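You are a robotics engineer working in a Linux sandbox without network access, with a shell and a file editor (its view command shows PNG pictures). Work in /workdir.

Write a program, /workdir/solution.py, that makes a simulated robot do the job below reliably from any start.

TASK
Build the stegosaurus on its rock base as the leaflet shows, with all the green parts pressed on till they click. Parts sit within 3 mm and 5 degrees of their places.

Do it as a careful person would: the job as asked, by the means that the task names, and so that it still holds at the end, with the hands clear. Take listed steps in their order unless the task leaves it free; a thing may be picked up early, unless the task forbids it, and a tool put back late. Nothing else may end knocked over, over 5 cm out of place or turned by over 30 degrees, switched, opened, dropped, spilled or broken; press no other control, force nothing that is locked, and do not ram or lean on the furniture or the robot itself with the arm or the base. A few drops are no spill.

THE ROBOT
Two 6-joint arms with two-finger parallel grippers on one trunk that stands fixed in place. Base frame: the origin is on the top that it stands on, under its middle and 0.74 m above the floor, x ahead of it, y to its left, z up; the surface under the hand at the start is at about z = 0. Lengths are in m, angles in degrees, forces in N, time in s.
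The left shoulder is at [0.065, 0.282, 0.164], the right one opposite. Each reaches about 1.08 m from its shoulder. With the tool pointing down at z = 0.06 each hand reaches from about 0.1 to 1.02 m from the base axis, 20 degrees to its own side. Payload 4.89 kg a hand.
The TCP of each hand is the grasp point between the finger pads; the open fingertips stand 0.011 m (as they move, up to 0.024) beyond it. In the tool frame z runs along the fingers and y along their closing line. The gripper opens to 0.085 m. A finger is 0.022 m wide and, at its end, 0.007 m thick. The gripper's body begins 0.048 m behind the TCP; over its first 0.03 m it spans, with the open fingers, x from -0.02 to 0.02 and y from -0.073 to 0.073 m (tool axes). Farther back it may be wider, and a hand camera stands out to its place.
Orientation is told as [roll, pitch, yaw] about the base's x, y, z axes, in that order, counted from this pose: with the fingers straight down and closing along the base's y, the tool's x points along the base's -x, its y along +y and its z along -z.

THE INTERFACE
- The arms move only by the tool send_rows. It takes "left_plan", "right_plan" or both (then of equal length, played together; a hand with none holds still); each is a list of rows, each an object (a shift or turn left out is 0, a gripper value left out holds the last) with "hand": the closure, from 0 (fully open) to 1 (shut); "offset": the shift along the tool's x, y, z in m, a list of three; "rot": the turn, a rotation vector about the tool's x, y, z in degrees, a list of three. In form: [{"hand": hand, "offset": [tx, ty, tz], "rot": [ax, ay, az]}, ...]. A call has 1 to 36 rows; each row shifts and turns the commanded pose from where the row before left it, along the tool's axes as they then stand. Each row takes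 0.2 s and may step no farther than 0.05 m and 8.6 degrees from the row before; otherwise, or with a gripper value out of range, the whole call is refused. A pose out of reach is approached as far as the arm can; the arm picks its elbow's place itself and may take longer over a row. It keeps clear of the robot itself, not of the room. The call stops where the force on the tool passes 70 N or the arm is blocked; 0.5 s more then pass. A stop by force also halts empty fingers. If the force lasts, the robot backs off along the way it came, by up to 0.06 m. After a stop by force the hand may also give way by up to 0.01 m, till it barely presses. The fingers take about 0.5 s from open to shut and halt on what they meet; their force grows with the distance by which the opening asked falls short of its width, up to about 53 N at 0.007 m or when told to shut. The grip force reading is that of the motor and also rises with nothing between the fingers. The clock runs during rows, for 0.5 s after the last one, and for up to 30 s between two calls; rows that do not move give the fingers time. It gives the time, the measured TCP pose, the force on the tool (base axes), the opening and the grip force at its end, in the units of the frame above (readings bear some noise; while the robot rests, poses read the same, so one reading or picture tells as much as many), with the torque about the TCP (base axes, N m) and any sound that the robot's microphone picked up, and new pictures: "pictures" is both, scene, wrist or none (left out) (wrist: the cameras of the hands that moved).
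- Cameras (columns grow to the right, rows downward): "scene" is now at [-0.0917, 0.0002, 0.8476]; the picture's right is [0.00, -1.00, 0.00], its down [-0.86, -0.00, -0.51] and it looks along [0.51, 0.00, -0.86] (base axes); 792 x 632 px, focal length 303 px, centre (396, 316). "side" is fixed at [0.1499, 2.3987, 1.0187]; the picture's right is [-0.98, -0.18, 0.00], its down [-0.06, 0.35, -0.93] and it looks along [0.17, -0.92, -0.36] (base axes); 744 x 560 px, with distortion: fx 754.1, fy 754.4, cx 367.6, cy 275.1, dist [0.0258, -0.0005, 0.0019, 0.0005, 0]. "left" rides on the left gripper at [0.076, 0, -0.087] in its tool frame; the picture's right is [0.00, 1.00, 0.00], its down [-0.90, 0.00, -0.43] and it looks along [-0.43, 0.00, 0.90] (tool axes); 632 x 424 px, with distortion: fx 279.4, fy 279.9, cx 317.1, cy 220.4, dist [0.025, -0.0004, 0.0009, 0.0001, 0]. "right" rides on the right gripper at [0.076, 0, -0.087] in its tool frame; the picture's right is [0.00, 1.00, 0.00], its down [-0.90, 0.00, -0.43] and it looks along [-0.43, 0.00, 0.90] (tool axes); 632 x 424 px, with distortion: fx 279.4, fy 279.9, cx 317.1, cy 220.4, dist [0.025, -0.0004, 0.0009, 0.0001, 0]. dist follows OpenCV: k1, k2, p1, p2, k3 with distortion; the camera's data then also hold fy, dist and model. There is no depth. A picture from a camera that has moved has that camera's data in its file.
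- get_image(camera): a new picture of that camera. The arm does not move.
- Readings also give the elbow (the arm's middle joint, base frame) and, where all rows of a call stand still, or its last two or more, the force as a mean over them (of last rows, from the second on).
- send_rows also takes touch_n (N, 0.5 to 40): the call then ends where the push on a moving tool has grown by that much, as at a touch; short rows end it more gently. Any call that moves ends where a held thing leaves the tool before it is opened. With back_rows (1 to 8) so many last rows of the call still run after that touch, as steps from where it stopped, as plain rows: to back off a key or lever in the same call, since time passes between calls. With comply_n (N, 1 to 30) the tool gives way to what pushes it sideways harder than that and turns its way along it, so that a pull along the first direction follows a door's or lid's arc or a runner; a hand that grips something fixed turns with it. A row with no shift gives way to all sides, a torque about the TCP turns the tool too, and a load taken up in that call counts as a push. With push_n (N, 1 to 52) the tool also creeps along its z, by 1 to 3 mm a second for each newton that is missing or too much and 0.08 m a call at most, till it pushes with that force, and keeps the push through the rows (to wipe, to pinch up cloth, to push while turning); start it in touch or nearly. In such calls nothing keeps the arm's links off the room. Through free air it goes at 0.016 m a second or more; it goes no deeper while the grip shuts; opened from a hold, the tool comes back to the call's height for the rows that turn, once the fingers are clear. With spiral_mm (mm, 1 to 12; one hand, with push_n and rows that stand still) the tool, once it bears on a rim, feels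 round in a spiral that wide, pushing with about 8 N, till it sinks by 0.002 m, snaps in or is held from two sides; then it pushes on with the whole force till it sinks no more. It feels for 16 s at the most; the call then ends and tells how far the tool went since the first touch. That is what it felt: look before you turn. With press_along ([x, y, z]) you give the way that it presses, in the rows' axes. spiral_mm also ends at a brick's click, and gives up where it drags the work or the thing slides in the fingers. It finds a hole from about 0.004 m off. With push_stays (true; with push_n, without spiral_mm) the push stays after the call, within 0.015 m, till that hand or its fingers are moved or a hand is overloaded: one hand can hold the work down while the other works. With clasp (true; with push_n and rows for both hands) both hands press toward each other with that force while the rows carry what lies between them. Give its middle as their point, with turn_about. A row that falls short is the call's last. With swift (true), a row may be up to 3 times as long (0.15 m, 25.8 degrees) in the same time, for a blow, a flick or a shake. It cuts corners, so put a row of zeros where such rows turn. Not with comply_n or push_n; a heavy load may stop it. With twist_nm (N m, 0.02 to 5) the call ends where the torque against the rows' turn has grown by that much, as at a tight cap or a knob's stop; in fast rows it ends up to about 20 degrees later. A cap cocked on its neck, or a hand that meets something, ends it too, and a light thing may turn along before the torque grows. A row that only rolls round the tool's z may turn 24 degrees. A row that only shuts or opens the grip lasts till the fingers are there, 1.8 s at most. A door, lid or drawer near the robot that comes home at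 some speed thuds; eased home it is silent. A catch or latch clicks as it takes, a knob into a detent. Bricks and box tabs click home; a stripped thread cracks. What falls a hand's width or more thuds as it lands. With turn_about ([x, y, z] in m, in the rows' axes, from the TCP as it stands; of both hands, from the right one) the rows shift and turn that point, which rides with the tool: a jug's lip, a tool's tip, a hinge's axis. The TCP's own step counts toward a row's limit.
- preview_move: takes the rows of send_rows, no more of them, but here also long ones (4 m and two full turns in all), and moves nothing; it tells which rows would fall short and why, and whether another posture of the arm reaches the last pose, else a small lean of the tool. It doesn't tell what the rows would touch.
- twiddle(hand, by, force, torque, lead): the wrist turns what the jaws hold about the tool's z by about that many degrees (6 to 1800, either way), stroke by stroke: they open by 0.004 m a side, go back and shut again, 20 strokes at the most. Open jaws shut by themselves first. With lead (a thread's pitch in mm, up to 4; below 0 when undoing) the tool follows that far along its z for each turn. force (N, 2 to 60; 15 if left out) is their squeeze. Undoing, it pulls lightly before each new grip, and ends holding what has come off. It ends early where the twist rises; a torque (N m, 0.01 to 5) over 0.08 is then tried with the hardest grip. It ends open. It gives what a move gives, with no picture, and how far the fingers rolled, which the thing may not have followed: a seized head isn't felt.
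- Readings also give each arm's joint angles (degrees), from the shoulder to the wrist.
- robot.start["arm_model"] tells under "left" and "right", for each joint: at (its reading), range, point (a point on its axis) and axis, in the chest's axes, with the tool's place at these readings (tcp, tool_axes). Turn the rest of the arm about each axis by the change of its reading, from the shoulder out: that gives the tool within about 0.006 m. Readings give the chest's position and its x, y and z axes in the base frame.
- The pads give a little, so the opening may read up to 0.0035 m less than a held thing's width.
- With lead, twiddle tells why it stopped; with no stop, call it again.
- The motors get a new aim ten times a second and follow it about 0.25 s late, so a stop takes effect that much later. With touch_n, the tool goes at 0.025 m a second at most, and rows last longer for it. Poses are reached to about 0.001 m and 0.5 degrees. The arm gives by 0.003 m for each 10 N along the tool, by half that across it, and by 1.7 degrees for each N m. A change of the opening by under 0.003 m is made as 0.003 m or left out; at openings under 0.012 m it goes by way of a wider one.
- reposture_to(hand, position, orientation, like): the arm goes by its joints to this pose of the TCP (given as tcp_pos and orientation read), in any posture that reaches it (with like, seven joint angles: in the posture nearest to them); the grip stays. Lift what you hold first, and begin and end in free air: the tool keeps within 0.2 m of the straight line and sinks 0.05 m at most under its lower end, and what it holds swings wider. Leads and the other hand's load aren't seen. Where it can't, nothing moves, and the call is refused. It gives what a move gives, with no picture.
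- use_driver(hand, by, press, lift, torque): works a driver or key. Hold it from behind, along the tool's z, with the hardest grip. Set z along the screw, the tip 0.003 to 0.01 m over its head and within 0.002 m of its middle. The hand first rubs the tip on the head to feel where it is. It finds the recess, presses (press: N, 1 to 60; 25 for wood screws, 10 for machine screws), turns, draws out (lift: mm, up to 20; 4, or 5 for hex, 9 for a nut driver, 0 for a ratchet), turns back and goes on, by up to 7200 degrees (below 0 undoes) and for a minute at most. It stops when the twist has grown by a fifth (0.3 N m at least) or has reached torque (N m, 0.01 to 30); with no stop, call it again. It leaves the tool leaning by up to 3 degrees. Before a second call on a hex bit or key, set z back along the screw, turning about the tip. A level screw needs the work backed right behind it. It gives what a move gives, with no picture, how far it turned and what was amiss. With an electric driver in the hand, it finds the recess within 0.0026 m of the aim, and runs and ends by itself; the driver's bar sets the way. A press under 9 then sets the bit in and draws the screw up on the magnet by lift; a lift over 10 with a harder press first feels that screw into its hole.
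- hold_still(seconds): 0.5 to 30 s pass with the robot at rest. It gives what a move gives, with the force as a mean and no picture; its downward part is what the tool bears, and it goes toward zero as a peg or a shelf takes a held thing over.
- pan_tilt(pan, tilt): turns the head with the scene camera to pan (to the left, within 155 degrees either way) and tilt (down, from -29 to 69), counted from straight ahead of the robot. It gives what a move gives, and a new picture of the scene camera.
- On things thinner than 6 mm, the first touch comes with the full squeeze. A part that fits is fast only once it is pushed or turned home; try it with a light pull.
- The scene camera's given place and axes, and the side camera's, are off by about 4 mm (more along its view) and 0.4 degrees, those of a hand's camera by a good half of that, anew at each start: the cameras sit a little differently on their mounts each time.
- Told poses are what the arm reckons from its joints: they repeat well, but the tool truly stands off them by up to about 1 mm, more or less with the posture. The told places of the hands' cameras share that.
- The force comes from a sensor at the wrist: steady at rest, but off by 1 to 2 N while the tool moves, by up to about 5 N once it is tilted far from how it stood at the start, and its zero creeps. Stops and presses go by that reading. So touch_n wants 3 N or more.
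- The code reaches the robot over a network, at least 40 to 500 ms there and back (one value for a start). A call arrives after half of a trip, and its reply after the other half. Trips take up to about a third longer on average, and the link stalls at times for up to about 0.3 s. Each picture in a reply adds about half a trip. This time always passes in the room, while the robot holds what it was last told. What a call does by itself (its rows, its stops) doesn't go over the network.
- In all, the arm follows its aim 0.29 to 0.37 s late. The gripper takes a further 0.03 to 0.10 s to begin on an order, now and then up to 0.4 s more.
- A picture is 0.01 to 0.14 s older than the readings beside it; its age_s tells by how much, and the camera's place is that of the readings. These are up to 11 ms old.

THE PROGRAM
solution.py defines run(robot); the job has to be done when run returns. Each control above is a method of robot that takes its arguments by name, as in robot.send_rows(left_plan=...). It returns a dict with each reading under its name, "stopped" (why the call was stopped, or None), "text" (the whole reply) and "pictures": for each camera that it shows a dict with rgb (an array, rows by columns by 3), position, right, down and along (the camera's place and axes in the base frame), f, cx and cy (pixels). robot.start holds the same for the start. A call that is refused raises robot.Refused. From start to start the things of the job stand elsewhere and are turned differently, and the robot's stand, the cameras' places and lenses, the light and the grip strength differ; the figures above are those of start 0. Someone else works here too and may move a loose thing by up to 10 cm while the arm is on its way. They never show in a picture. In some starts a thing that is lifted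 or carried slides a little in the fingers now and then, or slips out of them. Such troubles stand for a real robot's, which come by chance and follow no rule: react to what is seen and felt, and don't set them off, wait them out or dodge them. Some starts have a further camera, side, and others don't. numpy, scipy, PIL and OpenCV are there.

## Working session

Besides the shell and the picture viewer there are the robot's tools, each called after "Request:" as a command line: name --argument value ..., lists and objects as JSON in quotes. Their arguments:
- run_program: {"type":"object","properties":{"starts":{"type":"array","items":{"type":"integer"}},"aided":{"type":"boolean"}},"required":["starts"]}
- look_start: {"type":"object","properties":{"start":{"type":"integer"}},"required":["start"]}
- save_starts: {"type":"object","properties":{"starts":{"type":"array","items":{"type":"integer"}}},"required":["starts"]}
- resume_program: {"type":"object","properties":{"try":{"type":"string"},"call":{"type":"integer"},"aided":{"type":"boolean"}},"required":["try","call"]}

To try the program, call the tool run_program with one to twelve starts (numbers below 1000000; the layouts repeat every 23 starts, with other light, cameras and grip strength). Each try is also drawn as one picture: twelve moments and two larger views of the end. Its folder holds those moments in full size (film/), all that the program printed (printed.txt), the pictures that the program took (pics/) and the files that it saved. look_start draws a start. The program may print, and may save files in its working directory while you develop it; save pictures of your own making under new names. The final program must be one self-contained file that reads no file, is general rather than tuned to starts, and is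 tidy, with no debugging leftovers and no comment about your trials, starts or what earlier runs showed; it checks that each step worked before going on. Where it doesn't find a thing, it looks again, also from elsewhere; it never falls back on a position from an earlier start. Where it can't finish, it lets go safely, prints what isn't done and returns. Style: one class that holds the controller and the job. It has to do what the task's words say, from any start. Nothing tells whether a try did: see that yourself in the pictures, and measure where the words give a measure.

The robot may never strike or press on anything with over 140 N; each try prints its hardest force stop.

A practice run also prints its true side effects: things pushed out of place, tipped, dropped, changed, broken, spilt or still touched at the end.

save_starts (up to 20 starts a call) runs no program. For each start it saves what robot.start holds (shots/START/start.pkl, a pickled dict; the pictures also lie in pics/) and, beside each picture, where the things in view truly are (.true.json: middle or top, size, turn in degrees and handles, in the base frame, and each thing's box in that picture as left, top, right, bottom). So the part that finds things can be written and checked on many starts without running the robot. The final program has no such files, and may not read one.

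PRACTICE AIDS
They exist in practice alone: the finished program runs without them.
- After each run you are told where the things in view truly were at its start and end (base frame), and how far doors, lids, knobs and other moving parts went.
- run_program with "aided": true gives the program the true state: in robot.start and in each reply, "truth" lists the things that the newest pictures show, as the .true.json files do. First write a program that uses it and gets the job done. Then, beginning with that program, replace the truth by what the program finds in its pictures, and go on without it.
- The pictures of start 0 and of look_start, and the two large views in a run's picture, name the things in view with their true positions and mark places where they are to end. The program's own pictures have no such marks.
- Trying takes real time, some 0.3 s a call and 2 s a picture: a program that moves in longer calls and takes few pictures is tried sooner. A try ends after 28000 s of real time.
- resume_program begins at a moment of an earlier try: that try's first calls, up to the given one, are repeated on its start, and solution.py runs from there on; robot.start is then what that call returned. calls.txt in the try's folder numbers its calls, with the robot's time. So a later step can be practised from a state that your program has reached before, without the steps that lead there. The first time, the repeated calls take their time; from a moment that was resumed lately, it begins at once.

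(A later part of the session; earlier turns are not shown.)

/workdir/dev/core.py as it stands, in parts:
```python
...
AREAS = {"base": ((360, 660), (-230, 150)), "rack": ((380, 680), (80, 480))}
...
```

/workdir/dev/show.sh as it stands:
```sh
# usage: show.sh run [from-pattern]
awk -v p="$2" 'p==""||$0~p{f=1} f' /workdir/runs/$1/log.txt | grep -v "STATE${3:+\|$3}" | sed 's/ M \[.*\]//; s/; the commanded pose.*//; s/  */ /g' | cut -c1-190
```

Request:
run_program --starts '[30,41,43,21,6,12,19,37]' --aided true

```text
start 30: the program ran to its end; ended at 2244 s after 1266 calls; force stops 0; side effects: none; picture: runs/035_start30/film.png
truly, at the start (base frame, m): rock base middle [0.501, -0.064, 0.011], turned 71.0 degrees; model belly middle [0.544, -0.383, 0.016], turned 89.0 degrees; red back plate middle [0.554, 0.318, 0.03], turned 113.0 degrees; orange back plate middle [0.539, 0.202, 0.026], turned 113.0 degrees; orange back plate middle [0.479, 0.34, 0.026], turned 113.0 degrees; yellow back plate middle [0.574, 0.272, 0.023], turned 113.0 degrees; pink back plate middle [0.499, 0.294, 0.02], turned 113.0 degrees; yellow back plate middle [0.519, 0.248, 0.023], turned 113.0 degrees; pink back plate middle [0.534, 0.364, 0.02], turned 113.0 degrees; tail spike middle [0.459, 0.386, 0.024], turned 113.0 degrees; tail spike middle [0.514, 0.41, 0.024], turned 113.0 degrees; title plaque middle [0.594, 0.226, 0.018], turned 113.0 degrees; thin leg middle [0.655, -0.136, 0.022], turned 81.0 degrees; thin leg middle [0.64, -0.25, 0.022], turned 99.0 degrees; thick leg middle [0.629, -0.321, 0.022], turned 98.0 degrees; thick leg middle [0.616, -0.423, 0.022], turned 117.0 degrees
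truly, at the end (base frame, m): rock base middle [0.422, -0.03, 0.011], turned 73.0 degrees; model belly middle [0.419, -0.03, 0.066], turned 73.0 degrees; red back plate middle [0.419, -0.029, 0.125], turned 73.0 degrees; orange back plate middle [0.431, 0.007, 0.118], turned 73.0 degrees; orange back plate middle [0.408, -0.066, 0.118], turned 72.0 degrees; yellow back plate middle [0.445, 0.053, 0.106], turned 73.0 degrees; pink back plate middle [0.387, -0.135, 0.099], turned 73.0 degrees; yellow back plate middle [0.395, -0.109, 0.105], turned 73.0 degrees; pink back plate middle [0.454, 0.082, 0.101], turned 73.0 degrees; tail spike middle [0.463, 0.111, 0.101], turned -107.0 degrees; tail spike middle [0.471, 0.137, 0.099], turned 73.0 degrees; title plaque middle [0.463, -0.044, 0.019], turned -107.0 degrees; thin leg middle [0.393, -0.069, 0.036], turned 73.0 degrees; thin leg middle [0.419, -0.077, 0.036], turned 72.0 degrees; thick leg middle [0.451, 0.007, 0.036], turned 72.0 degrees; thick leg middle [0.415, 0.019, 0.036], turned 73.0 degrees
plaque, attempt 1: the plaque slipped out of the fingers
plaque, attempt 2: the plaque slipped out of the fingers
first front leg, attempt 1: forced drop
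first hind leg, attempt 1: forced drop
first hind leg, attempt 2: forced drop
belly, attempt 1: forced drop
back, attempt 1: forced drop
neck, attempt 1: the neck slipped out of the fingers
tail, attempt 1: forced drop
pink neck plate, attempt 1: the pink plate slipped out of the fingers
pink neck plate, attempt 2: forced drop
yellow neck plate, attempt 1: forced drop
inner spike, attempt 1: forced drop
inner spike, attempt 2: the spike slipped out of the fingers
The stegosaurus is built.
real 2634 s

start 41: the program ran to its end; ended at 1797 s after 907 calls; force stops 0; side effects: none; picture: runs/035_start41/film.png
truly, at the start (base frame, m): rock base middle [0.477, -0.041, 0.011], turned 107.0 degrees; model belly middle [0.53, -0.381, 0.016], turned 100.0 degrees; red back plate middle [0.547, 0.268, 0.03], turned 91.0 degrees; orange back plate middle [0.489, 0.168, 0.026], turned 91.0 degrees; orange back plate middle [0.487, 0.318, 0.026], turned 91.0 degrees; yellow back plate middle [0.548, 0.218, 0.023], turned 91.0 degrees; pink back plate middle [0.487, 0.268, 0.02], turned 91.0 degrees; yellow back plate middle [0.488, 0.218, 0.023], turned 91.0 degrees; pink back plate middle [0.547, 0.318, 0.02], turned 91.0 degrees; tail spike middle [0.486, 0.368, 0.024], turned 91.0 degrees; tail spike middle [0.546, 0.368, 0.024], turned 91.0 degrees; title plaque middle [0.549, 0.168, 0.018], turned 91.0 degrees; thin leg middle [0.547, -0.198, 0.022], turned 77.0 degrees; thin leg middle [0.597, -0.41, 0.022], turned 91.0 degrees; thick leg middle [0.542, -0.256, 0.022], turned 81.0 degrees; thick leg middle [0.631, -0.471, 0.022], turned 102.0 degrees
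truly, at the end (base frame, m): rock base middle [0.348, -0.168, 0.011], turned 90.0 degrees; model belly middle [0.53, -0.381, 0.016], turned 100.0 degrees; red back plate middle [0.547, 0.268, 0.03], turned 91.0 degrees; orange back plate middle [0.489, 0.168, 0.026], turned 91.0 degrees; orange back plate middle [0.487, 0.318, 0.026], turned 91.0 degrees; yellow back plate middle [0.548, 0.218, 0.023], turned 91.0 degrees; pink back plate middle [0.487, 0.268, 0.02], turned 91.0 degrees; yellow back plate middle [0.488, 0.218, 0.023], turned 91.0 degrees; pink back plate middle [0.547, 0.318, 0.02], turned 91.0 degrees; tail spike middle [0.486, 0.368, 0.024], turned 91.0 degrees; tail spike middle [0.546, 0.368, 0.024], turned 91.0 degrees; title plaque middle [0.392, -0.169, 0.019], turned 90.0 degrees; thin leg middle [0.36, -0.214, 0.036], turned 90.0 degrees; thin leg middle [0.333, -0.214, 0.036], turned 90.0 degrees; thick leg middle [0.501, 0.03, 0.022], turned 91.0 degrees; thick leg middle [0.366, -0.124, 0.036], turned 90.0 degrees
second hind leg, attempt 1: forced drop
second hind leg, attempt 2: the thick leg is no longer where it was
second hind leg, attempt 3: the base is not to be seen
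second hind leg, attempt 4: a place is out of the right hand's reach
second hind leg, attempt 5: a place is out of the right hand's reach
second hind leg, attempt 6: the base is not to be seen
second hind leg, attempt 7: a place is out of the right hand's reach
second hind leg, attempt 8: a place is out of the right hand's reach
second hind leg, attempt 9: the base is not to be seen
second hind leg, attempt 10: a place is out of the right hand's reach
second hind leg, attempt 11: a place is out of the right hand's reach
second hind leg, attempt 12: a place is out of the right hand's reach
Stopped: no attempt worked for the second hind leg
Not fitted: second hind leg, belly, back, neck, tail, head, front orange plate, red plate, hind orange plate, pink neck plate, yellow neck plate, yellow tail plate, pink tail plate, inner spike, outer spike
real 1640 s

start 43: the program ran to its end; ended at 4262 s after 2013 calls; force stops 0; side effects: none; picture: runs/035_start43/film.png
truly, at the start (base frame, m): rock base middle [0.513, -0.071, 0.011], turned 57.0 degrees; model belly middle [0.53, -0.339, 0.016], turned 78.0 degrees; red back plate middle [0.627, 0.236, 0.03], turned 101.0 degrees; orange back plate middle [0.586, 0.126, 0.026], turned 101.0 degrees; orange back plate middle [0.559, 0.274, 0.026], turned 101.0 degrees; yellow back plate middle [0.636, 0.186, 0.023], turned 101.0 degrees; pink back plate middle [0.568, 0.225, 0.02], turned 101.0 degrees; yellow back plate middle [0.577, 0.175, 0.023], turned 101.0 degrees; pink back plate middle [0.618, 0.285, 0.02], turned 101.0 degrees; tail spike middle [0.55, 0.323, 0.024], turned 101.0 degrees; tail spike middle [0.609, 0.334, 0.024], turned 101.0 degrees; title plaque middle [0.645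, 0.137, 0.018], turned 101.0 degrees; thin leg middle [0.625, -0.243, 0.022], turned 109.0 degrees; thin leg middle [0.658, -0.361, 0.022], turned 107.0 degrees; thick leg middle [0.636, -0.297, 0.022], turned 85.0 degrees; thick leg middle [0.642, -0.464, 0.022], turned 112.0 degrees
truly, at the end (base frame, m): rock base middle [0.515, -0.071, 0.011], turned 56.0 degrees; model belly middle [0.512, -0.071, 0.066], turned 57.0 degrees; red back plate middle [0.513, -0.071, 0.125], turned -123.0 degrees; orange back plate middle [0.492, -0.103, 0.118], turned 57.0 degrees; orange back plate middle [0.533, -0.039, 0.118], turned 57.0 degrees; yellow back plate middle [0.56, 0.002, 0.106], turned 57.0 degrees; pink back plate middle [0.452, -0.164, 0.099], turned 57.0 degrees; yellow back plate middle [0.467, -0.141, 0.105], turned 57.0 degrees; pink back plate middle [0.576, 0.027, 0.101], turned -123.0 degrees; tail spike middle [0.55, 0.323, 0.024], turned 101.0 degrees; tail spike middle [0.6, 0.257, 0.015], turned -93.0 degrees; title plaque middle [0.551, -0.096, 0.019], turned 57.0 degrees; thin leg middle [0.499, -0.116, 0.036], turned 56.0 degrees; thin leg middle [0.476, -0.101, 0.036], turned 56.0 degrees; thick leg middle [0.553, -0.044, 0.036], turned 56.0 degrees; thick leg middle [0.522, -0.023, 0.036], turned 56.0 degrees
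first front leg, attempt 1: forced drop
second front leg, attempt 1: forced drop
belly, attempt 1: forced drop
belly, attempt 2: forced drop
back, attempt 1: forced drop
neck, attempt 1: forced drop
red plate, attempt 1: forced drop
red plate, attempt 2: forced drop
red plate, attempt 3: forced drop
red plate, attempt 4: the red plate slipped out of the fingers
yellow neck plate, attempt 1: forced drop
pink tail plate, attempt 1: forced drop
pink tail plate, attempt 2: forced drop
pink tail plate, attempt 3: forced drop
pink tail plate, attempt 4: forced drop
pink tail plate, attempt 5: forced drop
pink tail plate, attempt 6: forced drop
inner spike, attempt 1: forced drop
inner spike, attempt 2: the fingers did not get hold of the spike
inner spike, attempt 3: the fingers did not get hold of the spike
inner spike, attempt 4: the fingers did not get hold of the spike
inner spike, attempt 5: the fingers did not get hold of the spike
inner spike, attempt 6: the fingers did not get hold of the spike
inner spike, attempt 7: the fingers did not get hold of the spike
inner spike, attempt 8: the fingers did not get hold of the spike
inner spike, attempt 9: the fingers did not get hold of the spike
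inner spike, attempt 10: the fingers did not get hold of the spike
inner spike, attempt 11: the fingers did not get hold of the spike
inner spike, attempt 12: the fingers did not get hold of the spike
Stopped: no attempt worked for the inner spike
Not fitted: inner spike, outer spike
real 4074 s

start 21: the program ran to its end; ended at 2264 s after 1039 calls; force stops 0; side effects: none; picture: runs/035_start21/film.png
truly, at the start (base frame, m): rock base middle [0.465, -0.049, 0.011], turned 114.0 degrees; model belly middle [0.518, -0.373, 0.016], turned 93.0 degrees; red back plate middle [0.561, 0.282, 0.03], turned 92.0 degrees; orange back plate middle [0.504, 0.18, 0.026], turned 92.0 degrees; orange back plate middle [0.5, 0.33, 0.026], turned 92.0 degrees; yellow back plate middle [0.563, 0.232, 0.023], turned 92.0 degrees; pink back plate middle [0.501, 0.28, 0.02], turned 92.0 degrees; yellow back plate middle [0.503, 0.23, 0.023], turned 92.0 degrees; pink back plate middle [0.56, 0.331, 0.02], turned 92.0 degrees; tail spike middle [0.498, 0.38, 0.024], turned 92.0 degrees; tail spike middle [0.558, 0.381, 0.024], turned 92.0 degrees; title plaque middle [0.564, 0.182, 0.018], turned 92.0 degrees; thin leg middle [0.643, -0.182, 0.022], turned 60.0 degrees; thin leg middle [0.658, -0.399, 0.022], turned 101.0 degrees; thick leg middle [0.582, -0.3, 0.022], turned 74.0 degrees; thick leg middle [0.58, -0.446, 0.022], turned 100.0 degrees
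truly, at the end (base frame, m): rock base middle [0.464, -0.049, 0.011], turned 114.0 degrees; model belly middle [0.318, -0.106, 0.016], turned 83.0 degrees; red back plate middle [0.561, 0.282, 0.03], turned 92.0 degrees; orange back plate middle [0.504, 0.18, 0.026], turned 92.0 degrees; orange back plate middle [0.5, 0.33, 0.026], turned 92.0 degrees; yellow back plate middle [0.563, 0.232, 0.023], turned 92.0 degrees; pink back plate middle [0.501, 0.28, 0.02], turned 92.0 degrees; yellow back plate middle [0.503, 0.23, 0.023], turned 92.0 degrees; pink back plate middle [0.56, 0.331, 0.02], turned 92.0 degrees; tail spike middle [0.498, 0.38, 0.024], turned 92.0 degrees; tail spike middle [0.558, 0.381, 0.024], turned 92.0 degrees; title plaque middle [0.505, -0.033, 0.019], turned 114.0 degrees; thin leg middle [0.493, -0.087, 0.036], turned 113.0 degrees; thin leg middle [0.468, -0.098, 0.036], turned -67.0 degrees; thick leg middle [0.462, -0.002, 0.036], turned 113.0 degrees; thick leg middle [0.427, -0.017, 0.036], turned -66.0 degrees
first front leg, attempt 1: forced drop
second front leg, attempt 1: forced drop
second hind leg, attempt 1: forced drop
belly, attempt 1: forced drop
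belly, attempt 2: the stray belly is not to be seen
belly, attempt 3: no standing belly is to be seen
belly, attempt 4: the stray belly is not to be seen
belly, attempt 5: no standing belly is to be seen
belly, attempt 6: the stray belly is not to be seen
belly, attempt 7: no standing belly is to be seen
belly, attempt 8: the stray belly is not to be seen
belly, attempt 9: no standing belly is to be seen
belly, attempt 10: the stray belly is not to be seen
belly, attempt 11: no standing belly is to be seen
belly, attempt 12: the stray belly is not to be seen
Stopped: no attempt worked for the belly
Not fitted: belly, back, neck, tail, head, front orange plate, red plate, hind orange plate, pink neck plate, yellow neck plate, yellow tail plate, pink tail plate, inner spike, outer spike
real 1930 s

start 6: the program ran to its end; ended at 2090 s after 1042 calls; force stops 0; side effects: none; picture: runs/035_start6/film.png
truly, at the start (base frame, m): rock base middle [0.496, -0.001, 0.011], turned 81.0 degrees; model belly middle [0.524, -0.355, 0.016], turned 101.0 degrees; red back plate middle [0.613, 0.279, 0.03], turned 86.0 degrees; orange back plate middle [0.546, 0.184, 0.026], turned 86.0 degrees; orange back plate middle [0.557, 0.333, 0.026], turned 86.0 degrees; yellow back plate middle [0.609, 0.229, 0.023], turned 86.0 degrees; pink back plate middle [0.553, 0.283, 0.02], turned 86.0 degrees; yellow back plate middle [0.549, 0.234, 0.023], turned 86.0 degrees; pink back plate middle [0.617, 0.329, 0.02], turned 86.0 degrees; tail spike middle [0.56, 0.383, 0.024], turned 86.0 degrees; tail spike middle [0.62, 0.379, 0.024], turned 86.0 degrees; title plaque middle [0.606, 0.179, 0.018], turned 86.0 degrees; thin leg middle [0.535, -0.181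, 0.022], turned 79.0 degrees; thin leg middle [0.598, -0.426, 0.022], turned 99.0 degrees; thick leg middle [0.635, -0.31, 0.022], turned 119.0 degrees; thick leg middle [0.645, -0.452, 0.022], turned 53.0 degrees
truly, at the end (base frame, m): rock base middle [0.498, 0.0, 0.011], turned 81.0 degrees; model belly middle [0.497, 0.0, 0.07], turned 82.0 degrees; red back plate middle [0.498, 0.004, 0.129], turned -98.0 degrees; orange back plate middle [0.493, -0.034, 0.125], turned 82.0 degrees; orange back plate middle [0.503, 0.041, 0.119], turned -98.0 degrees; yellow back plate middle [0.44, 0.27, 0.018], turned -90.0 degrees; pink back plate middle [0.553, 0.283, 0.02], turned 86.0 degrees; yellow back plate middle [0.549, 0.234, 0.023], turned 86.0 degrees; pink back plate middle [0.483, -0.107, 0.111], turned 83.0 degrees; tail spike middle [0.56, 0.383, 0.024], turned 86.0 degrees; tail spike middle [0.62, 0.379, 0.024], turned 86.0 degrees; title plaque middle [0.542, -0.008, 0.019], turned -100.0 degrees; thin leg middle [0.502, -0.047, 0.036], turned 80.0 degrees; thin leg middle [0.475, -0.043, 0.036], turned 81.0 degrees; thick leg middle [0.485, 0.047, 0.036], turned 81.0 degrees; thick leg middle [0.522, 0.041, 0.036], turned 80.0 degrees
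plaque, attempt 1: forced drop
red plate, attempt 1: forced drop
red plate, attempt 2: the fingers did not get hold of the red plate
hind orange plate, attempt 1: forced drop
yellow neck plate, attempt 1: forced drop
yellow neck plate, attempt 2: the fingers did not get hold of the yellow plate
yellow neck plate, attempt 3: the fingers did not get hold of the yellow plate
yellow neck plate, attempt 4: the fingers did not get hold of the yellow plate
yellow neck plate, attempt 5: the fingers did not get hold of the yellow plate
yellow neck plate, attempt 6: the fingers did not get hold of the yellow plate
yellow neck plate, attempt 7: the fingers did not get hold of the yellow plate
yellow neck plate, attempt 8: the fingers did not get hold of the yellow plate
yellow neck plate, attempt 9: the fingers did not get hold of the yellow plate
yellow neck plate, attempt 10: the neck is not to be seen on the model
yellow neck plate, attempt 11: the neck is not to be seen on the model
yellow neck plate, attempt 12: the neck is not to be seen on the model
Stopped: no attempt worked for the yellow neck plate
Not fitted: yellow neck plate, yellow tail plate, pink tail plate, inner spike, outer spike
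real 2290 s

start 12: the program ran to its end; ended at 2425 s after 1309 calls; force stops 0; side effects: none; picture: runs/035_start12/film.png
truly, at the start (base frame, m): rock base middle [0.471, -0.081, 0.011], turned 101.0 degrees; model belly middle [0.537, -0.325, 0.016], turned 94.0 degrees; red back plate middle [0.572, 0.256, 0.03], turned 108.0 degrees; orange back plate middle [0.545, 0.143, 0.026], turned 108.0 degrees; orange back plate middle [0.499, 0.286, 0.026], turned 108.0 degrees; yellow back plate middle [0.587, 0.208, 0.023], turned 108.0 degrees; pink back plate middle [0.514, 0.238, 0.02], turned 108.0 degrees; yellow back plate middle [0.53, 0.19, 0.023], turned 108.0 degrees; pink back plate middle [0.557, 0.304, 0.02], turned 108.0 degrees; tail spike middle [0.484, 0.333, 0.024], turned 108.0 degrees; tail spike middle [0.541, 0.351, 0.024], turned 108.0 degrees; title plaque middle [0.602, 0.161, 0.018], turned 108.0 degrees; thin leg middle [0.593, -0.143, 0.022], turned 62.0 degrees; thin leg middle [0.596, -0.31, 0.022], turned 89.0 degrees; thick leg middle [0.648, -0.316, 0.022], turned 118.0 degrees; thick leg middle [0.474, -0.416, 0.022], turned 79.0 degrees
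truly, at the end (base frame, m): rock base middle [0.466, -0.081, 0.011], turned 102.0 degrees; model belly middle [0.464, -0.082, 0.066], turned 103.0 degrees; red back plate middle [0.464, -0.082, 0.125], turned 103.0 degrees; orange back plate middle [0.456, -0.045, 0.118], turned 103.0 degrees; orange back plate middle [0.473, -0.119, 0.118], turned 103.0 degrees; yellow back plate middle [0.482, -0.163, 0.105], turned 103.0 degrees; pink back plate middle [0.489, -0.19, 0.099], turned 103.0 degrees; yellow back plate middle [0.445, 0.002, 0.106], turned 102.0 degrees; pink back plate middle [0.439, 0.032, 0.101], turned 102.0 degrees; tail spike middle [0.49, 0.067, 0.003], turned -31.0 degrees; tail spike middle [0.541, 0.353, 0.024], turned 108.0 degrees; title plaque middle [0.509, -0.073, 0.019], turned 102.0 degrees; thin leg middle [0.486, -0.124, 0.036], turned 102.0 degrees; thin leg middle [0.46, -0.129, 0.036], turned 102.0 degrees; thick leg middle [0.436, -0.042, 0.036], turned 102.0 degrees; thick leg middle [0.473, -0.034, 0.036], turned 102.0 degrees
first front leg, attempt 1: forced drop
second front leg, attempt 1: forced drop
belly, attempt 1: forced drop
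red plate, attempt 1: forced drop
red plate, attempt 2: the fingers did not get hold of the red plate
hind orange plate, attempt 1: no orange plate is to be seen in the rack
hind orange plate, attempt 2: the fingers did not get hold of the orange plate
hind orange plate, attempt 3: forced drop
pink tail plate, attempt 1: forced drop
inner spike, attempt 1: forced drop
inner spike, attempt 2: forced drop
inner spike, attempt 3: the fingers did not get hold of the spike
inner spike, attempt 4: the fingers cannot get at the spike
inner spike, attempt 5: the fingers cannot get at the spike
inner spike, attempt 6: the fingers cannot get at the spike
inner spike, attempt 7: the fingers cannot get at the spike
inner spike, attempt 8: the fingers cannot get at the spike
inner spike, attempt 9: the fingers did not get hold of the spike
inner spike, attempt 10: the left hand fell short
inner spike, attempt 11: the fingers cannot get at the spike
inner spike, attempt 12: the fingers did not get hold of the spike
Stopped: no attempt worked for the inner spike
Not fitted: inner spike, outer spike
real 2669 s

start 19: the program ran to its end; ended at 2566 s after 1431 calls; force stops 0; side effects: none; picture: runs/035_start19/film.png
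truly, at the start (base frame, m): rock base middle [0.505, -0.043, 0.011], turned 58.0 degrees; model belly middle [0.536, -0.351, 0.016], turned 84.0 degrees; red back plate middle [0.593, 0.312, 0.03], turned 108.0 degrees; orange back plate middle [0.567, 0.199, 0.026], turned 108.0 degrees; orange back plate middle [0.52, 0.341, 0.026], turned 108.0 degrees; yellow back plate middle [0.608, 0.265, 0.023], turned 108.0 degrees; pink back plate middle [0.536, 0.293, 0.02], turned 108.0 degrees; yellow back plate middle [0.551, 0.246, 0.023], turned 108.0 degrees; pink back plate middle [0.577, 0.36, 0.02], turned 108.0 degrees; tail spike middle [0.504, 0.388, 0.024], turned 108.0 degrees; tail spike middle [0.561, 0.407, 0.024], turned 108.0 degrees; title plaque middle [0.624, 0.218, 0.018], turned 108.0 degrees; thin leg middle [0.659, -0.178, 0.022], turned 102.0 degrees; thin leg middle [0.642, -0.289, 0.022], turned 69.0 degrees; thick leg middle [0.65, -0.338, 0.022], turned 109.0 degrees; thick leg middle [0.534, -0.491, 0.022], turned 90.0 degrees
truly, at the end (base frame, m): rock base middle [0.506, -0.042, 0.011], turned 57.0 degrees; model belly middle [0.504, -0.042, 0.066], turned 57.0 degrees; red back plate middle [0.504, -0.042, 0.125], turned 56.0 degrees; orange back plate middle [0.525, -0.01, 0.118], turned -124.0 degrees; orange back plate middle [0.483, -0.074, 0.118], turned -123.0 degrees; yellow back plate middle [0.459, -0.111, 0.105], turned -123.0 degrees; pink back plate middle [0.443, -0.135, 0.099], turned 57.0 degrees; yellow back plate middle [0.552, 0.031, 0.106], turned 57.0 degrees; pink back plate middle [0.568, 0.056, 0.101], turned 56.0 degrees; tail spike middle [0.584, 0.081, 0.101], turned 57.0 degrees; tail spike middle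 [0.6, 0.105, 0.099], turned 57.0 degrees; title plaque middle [0.543, -0.067, 0.019], turned 57.0 degrees; thin leg middle [0.469, -0.073, 0.036], turned 57.0 degrees; thin leg middle [0.491, -0.087, 0.036], turned 57.0 degrees; thick leg middle [0.544, -0.014, 0.036], turned 58.0 degrees; thick leg middle [0.512, 0.006, 0.036], turned 58.0 degrees
second front leg, attempt 1: forced drop
head, attempt 1: forced drop
front orange plate, attempt 1: forced drop
hind orange plate, attempt 1: forced drop
pink neck plate, attempt 1: forced drop
yellow neck plate, attempt 1: forced drop
inner spike, attempt 1: forced drop
inner spike, attempt 2: the fingers did not get hold of the spike
inner spike, attempt 3: the fingers did not get hold of the spike
inner spike, attempt 4: the fingers did not get hold of the spike
inner spike, attempt 5: the fingers did not get hold of the spike
inner spike, attempt 6: the fingers did not get hold of the spike
outer spike, attempt 1: no spike is to be seen in the rack
The stegosaurus is built.
real 2907 s

start 37: the program ran to its end; ended at 1858 s after 1046 calls; force stops 0; side effects: none; picture: runs/035_start37/film.png
truly, at the start (base frame, m): rock base middle [0.498, -0.041, 0.011], turned 88.0 degrees; model belly middle [0.527, -0.327, 0.016], turned 79.0 degrees; red back plate middle [0.583, 0.234, 0.03], turned 84.0 degrees; orange back plate middle [0.512, 0.142, 0.026], turned 84.0 degrees; orange back plate middle [0.529, 0.291, 0.026], turned 84.0 degrees; yellow back plate middle [0.577, 0.185, 0.023], turned 84.0 degrees; pink back plate middle [0.523, 0.241, 0.02], turned 84.0 degrees; yellow back plate middle [0.518, 0.191, 0.023], turned 84.0 degrees; pink back plate middle [0.589, 0.284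, 0.02], turned 84.0 degrees; tail spike middle [0.535, 0.34, 0.024], turned 84.0 degrees; tail spike middle [0.594, 0.334, 0.024], turned 84.0 degrees; title plaque middle [0.572, 0.135, 0.018], turned 84.0 degrees; thin leg middle [0.612, -0.196, 0.022], turned 56.0 degrees; thin leg middle [0.605, -0.346, 0.022], turned 112.0 degrees; thick leg middle [0.562, -0.196, 0.022], turned 118.0 degrees; thick leg middle [0.569, -0.482, 0.022], turned 84.0 degrees
truly, at the end (base frame, m): rock base middle [0.498, -0.04, 0.011], turned 88.0 degrees; model belly middle [0.496, -0.041, 0.066], turned 88.0 degrees; red back plate middle [0.497, -0.041, 0.125], turned 89.0 degrees; orange back plate middle [0.495, -0.079, 0.118], turned 88.0 degrees; orange back plate middle [0.497, -0.003, 0.118], turned -91.0 degrees; yellow back plate middle [0.563, 0.085, 0.018], turned 86.0 degrees; pink back plate middle [0.494, -0.152, 0.099], turned 89.0 degrees; yellow back plate middle [0.517, 0.192, 0.023], turned 84.0 degrees; pink back plate middle [0.588, 0.284, 0.02], turned 84.0 degrees; tail spike middle [0.534, 0.341, 0.024], turned 84.0 degrees; tail spike middle [0.594, 0.334, 0.024], turned 84.0 degrees; title plaque middle [0.543, -0.043, 0.019], turned 87.0 degrees; thin leg middle [0.481, -0.086, 0.036], turned 87.0 degrees; thin leg middle [0.508, -0.087, 0.036], turned -93.0 degrees; thick leg middle [0.479, 0.005, 0.036], turned 88.0 degrees; thick leg middle [0.517, 0.003, 0.036], turned 88.0 degrees
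first front leg, attempt 1: forced drop
first front leg, attempt 2: the fingers did not get hold of the thin leg
first front leg, attempt 3: forced drop
second front leg, attempt 1: forced drop
neck, attempt 1: forced drop
neck, attempt 2: forced drop
hind orange plate, attempt 1: forced drop
yellow neck plate, attempt 1: forced drop
yellow neck plate, attempt 2: the fingers did not get hold of the yellow plate
yellow neck plate, attempt 3: the fingers did not get hold of the yellow plate
yellow neck plate, attempt 4: the fingers did not get hold of the yellow plate
yellow neck plate, attempt 5: the fingers did not get hold of the yellow plate
yellow neck plate, attempt 6: the fingers did not get hold of the yellow plate
yellow neck plate, attempt 7: the fingers did not get hold of the yellow plate
yellow neck plate, attempt 8: the fingers did not get hold of the yellow plate
yellow neck plate, attempt 9: the fingers did not get hold of the yellow plate
yellow neck plate, attempt 10: the fingers did not get hold of the yellow plate
yellow neck plate, attempt 11: the fingers did not get hold of the yellow plate
yellow neck plate, attempt 12: the fingers did not get hold of the yellow plate
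Stopped: no attempt worked for the yellow neck plate
Not fitted: yellow neck plate, yellow tail plate, pink tail plate, inner spike, outer spike
real 2091 s
```

```bash
cd /workdir
sh dev/show.sh 035_start37 "===== yellow neck" "best base\|best rack\|agree" | head -50
```

```text
[776 1427] ===== yellow neck plate
[779 1431] grasp (0, 19) gap 7.7
[781 1436] fit yellow plate 0.89 [576.83 184.59 5.81 0.08 0.23 84.55] d [ 0.06 0.2 0.41 -0.05 0.05 0.74] 
[784 1440] closed left w 5 open 5.3 off [-0.13 0.16 0.2 0.1 0.4 -0.05]
[787 1445] TEXT left heard: thud
[787 1445] DROP yellow plate [538.18 -81.55 181.41]
yellow neck plate, attempt 1: forced drop
[796 1460] STANDUP
[803 1474] STRAY yellow plate [538.18 -81.55 181.41] 0.19 [539.82 -80.59 13.99 -0. 0. 89.95] left mid [539.82 -80.59 31.19]
[810 1490] STRAY yellow plate [563.52 90.4 10. ] 0.89 [562.2 84.72 0.03 0.04 -0. 86.08] left mid [562.22 84.72 17.23]
[811 1490] grasp (0, 14) gap 2.8
[812 1490] grasp (0, 14) gap 2.8
[814 1497] fit yellow plate 0.75 [562.11 84.73 -0.1 0.04 -0.02 85.71] d [ 0.01 0.09 -0.13 0.04 -0.02 -0.37] 
[814 1497] best yellow plate 0.82 [561.6 83.72 -2.17 1.18 15.07 85.31] d [-1.05 0.44 -2.07 1.15 15.08 -0.42]
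[816 1500] TEXT left stopped in row 4 (left hand): the force on the tool changed by as much as was asked
[817 1501] closed left w 5 open 13.7 off [ 0.06 -0.13 -30.31 -0.6 0.3 -0.39]
yellow neck plate, attempt 2: the fingers did not get hold of the yellow plate
[823 1509] STANDUP
[830 1522] STRAY yellow plate [562.12 84.73 17.1 ] 0.85 [562.46 84.76 -0.05 0.04 0. 85.63] left mid [562.47 84.77 17.15]
[831 1522] grasp (0, 14) gap 2.8
[832 1522] grasp (0, 14) gap 2.8
[834 1528] fit yellow plate 0.76 [562.3 84.59 0.67 0.17 0.02 85.96] d [-0.18 0.14 0.72 0.17 0.02 0.33] 
[834 1528] best yellow plate 0.78 [561.81 84.31 -0.9 1.37 4.12 85.55] d [-0.31 0.46 -1.57 1.2 4.1 -0.42]
[836 1532] TEXT left stopped in row 4 (left hand): the force on the tool changed by as much as was asked
[837 1533] closed left w 5 open 13.9 off [ 0.2 -0.06 -30.94 -0.2 0. -0.04]
yellow neck plate, attempt 3: the fingers did not get hold of the yellow plate
[843 1540] STANDUP
[850 1554] STRAY yellow plate [562.35 84.6 17.87] 0.85 [562.34 84.64 -0.02 0.04 0.01 85.87] left mid [562.36 84.64 17.18]
[851 1554] grasp (0, 14) gap 2.8
[852 1554] grasp (0, 14) gap 2.8
[854 1560] fit yellow plate 0.79 [562.34 84.59 -0.1 0.17 0.06 86.08] d [-0.05 0. -0.09 0.17 0.06 0.2 ] 
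[854 1560] best yellow plate 0.78 [562.21 84.64 -0.16 0.59 0.03 85.86] d [ 0.04 0.13 -0.05 0.43 -0.03 -0.21]
[856 1563] TEXT left stopped in row 3 (left hand): the force on the tool changed by as much as was asked
[857 1564] closed left w 5 open 13.9 off [ 1.09 -0.15 -30.12 0. 0.1 -0.12]
yellow neck plate, attempt 4: the fingers did not get hold of the yellow plate
[863 1572] STANDUP
[870 1584] STRAY yellow plate [562.39 84.61 17.1 ] 0.86 [562.35 84.58 -0.02 -0.04 -0.01 -94.24] left mid [562.36 84.58 17.18]
[871 1584] grasp (0, 14) gap 2.8
[872 1584] grasp (0, 14) gap 2.8
[874 1591] fit yellow plate 0.77 [562.24 84.44 -0.05 0.16 0.07 86.21] d [-0.14 0.09 -0.03 0.16 0.07 0.45] 
[874 1591] best yellow plate 0.75 [561.9 84.5 1.12 0.31 0.15 84.1 ] d [ 0.03 0.35 1.17 0.16 0.07 -2.11]
[876 1594] TEXT left stopped in row 4 (left hand): the force on the tool changed by as much as was asked
[877 1596] closed left w 5 open 13.9 off [ -0.03 -1.18 -30.36 -0.3 -0.4 -0.09]
yellow neck plate, attempt 5: the fingers did not get hold of the yellow plate
[883 1603] STANDUP
[890 1616] STRAY yellow plate [562.29 84.46 17.15] 0.88 [562.58 84.63 -0.01 0.04 0.01 85.89] left mid [562.59 84.63 17.19]
[891 1616] grasp (0, 14) gap 2.9
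[892 1616] grasp (0, 14) gap 2.9
[894 1622] fit yellow plate 0.73 [562.28 84.58 0.01 0.15 0.01 85.9 ] d [-0.07 0.29 0.01 0.15 0.01 0.01] 
[894 1622] best yellow plate 0.79 [561.8 84.5 -3.18 1.3 11.11 85.49] d [-0.11 0.46 -3.19 1.15 11.09 -0.44]
```

```bash
cd /workdir; sh dev/show.sh 035_start6 "===== yellow neck" "best base\|best rack\|agree" | head -90
```

```text
[650 1305] ===== yellow neck plate
[653 1310] grasp (0, 19) gap 7.6
[655 1315] fit yellow plate 0.94 [609.88 229.16 6.6 -0.05 0.09 85.9 ] d [ 0.12 0.21 0.27 0.04 -0.01 0.2 ] 
[658 1320] closed left w 5 open 4.7 off [ 0.2 -0.28 -0.01 0.3 -0.2 0.3 ]
[661 1326] TEXT left heard: thud
[661 1326] DROP yellow plate [534.01 -48.56 180. ]
yellow neck plate, attempt 1: forced drop
[670 1342] STANDUP
[677 1357] STRAY yellow plate [534.01 -48.56 180. ] 0.26 [536.24 -46.35 13.99 -0.01 0. 83.63] left mid [536.24 -46.35 31.19]
[684 1375] STRAY yellow plate [577.7 131.41 10. ] 0.91 [ 574.03 113.45 18.66 -178.34 -71.18 80.32] left mid [576.28 129.57 13.12]
[687 1382] PINCH left [ 574.03 113.45 18.66 -178.34 -71.18 80.32] tool [574.69 117.59 26.03 -0.53 0. -98.11] 5 hold [ 8.32 -0. 1.6 -180. 71.19 -180. ]
[690 1390] TEXT left stopped in row 5 (left hand): the force on the tool changed by as much as was asked
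[691 1391] closed left w 5 open 13.7 off [ -0.1 0.16 -50.68 0.07 -0.1 0.09]
yellow neck plate, attempt 2: the fingers did not get hold of the yellow plate
[697 1399] STANDUP
[704 1413] STRAY yellow plate [576.28 129.57 13.12] 0.83 [ 574.24 113.58 18.46 -178.27 -71.54 80.42] left mid [576.44 129.75 13.01]
[707 1420] PINCH left [ 574.24 113.58 18.46 -178.27 -71.54 80.42] tool [575.01 117.75 37.92 -0.55 0. -97.94] 5 hold [ 19.8 0. -2.15 -180. 71.55 -180. ]
[710 1428] TEXT left stopped in row 5 (left hand): the force on the tool changed by as much as was asked
[711 1430] closed left w 5 open 12.7 off [ -0.28 -1.43 -46.87 0.05 0.2 -0.04]
yellow neck plate, attempt 3: the fingers did not get hold of the yellow plate
[717 1438] STANDUP
[724 1452] STRAY yellow plate [576.44 129.75 13.01] 0.89 [574.13 113.67 18.88 178.28 71.49 -99.77] left mid [576.39 129.82 13.42]
[727 1459] PINCH left [574.13 113.67 18.88 178.28 71.49 -99.77] tool [575.01 118.99 31.33 0.55 -0. 81.86] 5 hold [-13.52 0. 1.17 180. -71.5 180. ]
[730 1467] TEXT left stopped in row 5 (left hand): the force on the tool changed by as much as was asked
[731 1469] closed left w 5 open 12.7 off [ -0.29 2.02 -47.66 -0.05 -0.2 -0.04]
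yellow neck plate, attempt 4: the fingers did not get hold of the yellow plate
[737 1476] STANDUP
[744 1490] STRAY yellow plate [576.39 129.82 13.42] 0.89 [ 574.26 113.8 18.47 -178.61 -71.53 80.71] left mid [576.48 129.97 13.02]
[747 1496] PINCH left [ 574.26 113.8 18.47 -178.61 -71.53 80.71] tool [574.39 114.02 30.91 -0.44 0. -97.97] 5 hold [ 11.87 0. -3.72 -180. 71.53 -180. ]
[750 1505] TEXT left stopped in row 5 (left hand): the force on the tool changed by as much as was asked
[751 1507] closed left w 5 open 13.1 off [ -0.04 -2.66 -46.07 -0.04 0.4 0.13]
yellow neck plate, attempt 5: the fingers did not get hold of the yellow plate
[757 1515] STANDUP
[764 1529] STRAY yellow plate [576.48 129.97 13.02] 0.87 [ 574.26 113.51 18.58 -179.34 -72.45 81.53] left mid [576.48 129.76 13.39]
[767 1535] PINCH left [ 574.26 113.51 18.58 -179.34 -72.45 81.53] tool [574.06 111.84 26.22 -0.2 0. -97.84] 5 hold [ 6.77 -0. -3.91 -180. 72.45 -180. ]
[770 1544] TEXT left stopped in row 5 (left hand): the force on the tool changed by as much as was asked
[771 1546] closed left w 5 open 12.7 off [ -0.41 -2.09 -48.58 0. 0.4 0.35]
yellow neck plate, attempt 6: the fingers did not get hold of the yellow plate
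[777 1554] STANDUP
[784 1568] STRAY yellow plate [576.48 129.76 13.39] 0.84 [ 574.01 113.48 18.85 -177.22 -70.88 79.25] left mid [576.21 129.58 13.23]
[787 1574] PINCH left [ 574.01 113.48 18.85 -177.22 -70.88 79.25] tool [574.05 111.62 38.22 -0.91 0. -98.12] 5 hold [ 17.7 0. -8.07 -180. 70.91 -180. ]
[790 1584] TEXT left stopped in row 5 (left hand): the force on the tool changed by as much as was asked
[791 1585] closed left w 5 open 12.7 off [ 0.66 -1.62 -48.26 -0.01 0.1 0.08]
yellow neck plate, attempt 7: the fingers did not get hold of the yellow plate
[797 1593] STANDUP
[804 1607] STRAY yellow plate [576.21 129.58 13.23] 0.87 [ 574.2 113.32 18.63 -178.36 -71.28 80.17] left mid [576.5 129.45 13.12]
[807 1614] PINCH left [ 574.2 113.32 18.63 -178.36 -71.28 80.17] tool [573.48 107.57 31.02 -0.53 0. -98.27] 5 hold [ 9.87 -0. -9.46 180. 71.29 180. ]
[810 1624] TEXT left stopped in row 5 (left hand): the force on the tool changed by as much as was asked
[811 1626] closed left w 5 open 12.7 off [ -0.84 -3.65 -48.95 -0.13 -0.29 0.73]
yellow neck plate, attempt 8: the fingers did not get hold of the yellow plate
[817 1634] STANDUP
[824 1647] STRAY yellow plate [576.5 129.45 13.12] 0.83 [ 574.13 113.66 18.32 -178.69 -72.59 81.13] left mid [576.26 129.93 13.18]
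[827 1654] PINCH left [ 574.13 113.66 18.32 -178.69 -72.59 81.13] tool [573.95 111.21 39.62 -0.42 20. -97.76] 5 hold [ 19.59 0. -8.71 180. 52.6 180. ]
[830 1665] TEXT left stopped in row 5 (left hand): the force on the tool changed by as much as was asked
[831 1666] closed left w 5 open 13.7 off [ 0.43 -1.56 -47.7 0.04 0.1 -0.15]
yellow neck plate, attempt 9: the fingers did not get hold of the yellow plate
[837 1675] STANDUP
[844 1689] STRAY yellow plate [576.26 129.93 13.18] 0.91 [ 574.08 113.59 18.27 -178.09 -72.22 80.15] left mid [576.31 129.82 13.02]
[847 1696] PINCH left [ 574.08 113.59 18.27 -178.09 -72.22 80.15] tool [574.62 115.84 39.5 -0.62 -20. -97.82] 5 hold [20.92 0. -4.29 0. 87.78 0. ]
[851 1708] closed left w 5 open 5.1 off [ 0.3 0.72 -0.54 0.01 0.3 0.07]
[852 1710] HANDOVER
[858 1724] fit yellow plate 0.73 [409.38 161.24 86.81 -1.64 -43.88 90.79] d [-1.14 0.54 -0.59 -1.03 -0.11 0.82] 
[861 1729] closed right w 5 open 5.1 off [ 0.42 -0.05 -0.11 0.14 -0.09 0.2 ]
[865 1738] handed
[865 1738] SETDOWN right
[869 1744] TEXT right stopped in row 11 (right hand): the force on the tool changed by as much as was asked
[870 1746] push right 1 [244.74 110.41 -84.81 0.22 -0.09 9.29] F [0.1, -0.2, -0.1] open 4.7
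[872 1749] set [409.95 150.36 0.46 0.22 -0.09 89.78]
[881 1768] STRAY yellow plate [410.02 150.33 17.66] 0.84 [409.89 150.9 1.62 -0. -0.16 -90.39] left mid [409.89 150.94 18.82]
[882 1768] grasp (0, 19) gap 37.4
[883 1768] grasp (0, 19) gap 37.4
[885 1774] fit yellow plate 0.87 [409.85 150.75 1.73 -0.12 -0.01 89.34] d [-0.15 0.03 0.11 -0.12 -0.01 -0.28] 
[888 1778] closed left w 5 open 4.7 off [ 0.15 -0.23 0.62 0.1 -0.2 -0.16]
[894 1787] best neck 0.38 [489.13 -67.75 74.65 0.16 0.16 82.31] d [ 3.8 -4.84 0.65 0.16 0.16 2.4 ]
[900 1805] best neck 0.38 [488.45 -70.81 73.19 0.16 0.15 82.59] d [-0.43 -4.44 -0.81 0.16 0.15 1.8 ]
[906 1823] best neck 0.34 [490.68 -66.06 73.97 0.16 -0.19 79.91] d [ 4.32 -5.69 -0.03 0.16 -0.19 -0.78]
yellow neck plate, attempt 10: the neck is not to be seen on the model
[914 1841] SETDOWN left
[918 1846] TEXT left stopped in row 10 (left hand): the force on the tool changed by as much as was asked
[919 1848] push left 1 [269.05 144.42 -82.43 0.08 -0.01 9.35] F [-1.0, -0.1, 1.0] open 4.7
[921 1852] set [380.42 179.95 2.83 0.08 -0.01 89.84]
[923 1855] STANDUP
[930 1869] STRAY yellow plate [380.45 179.95 20.03] 0.82 [380.25 180.02 1.12 0.04 -0.57 -89.75] left mid [380.24 180.19 18.32]
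[931 1869] grasp (0, 19) gap 66.8
[932 1869] grasp (0, 19) gap 66.8
[934 1875] fit yellow plate 0.87 [380.11 180.18 0.9 -0.01 0.09 89.88] d [ 0.16 0.14 -0.22 -0.01 0.09 -0.38] 
[937 1880] closed left w 5 open 4.7 off [-0.2 0.19 -1.01 0. 0. 0.18]
[943 1888] best neck 0.31 [488.71 -71.8 73.22 0.22 0.13 82.22] d [-0.3 -3.95 -0.78 0.22 0.13 1.89]
[949 1906] best neck 0.35 [488.31 -71.54 73.12 0.14 0.14 82.85] d [-1.39 -4.2 -0.88 0.14 0.14 1.81]
[953 1918] best neck 0.45 [484.14 -67.01 75.12 -0.18 0.21 84.68] d [ 9.07 1.6 1.12 -0.18 0.21 2.79]
```

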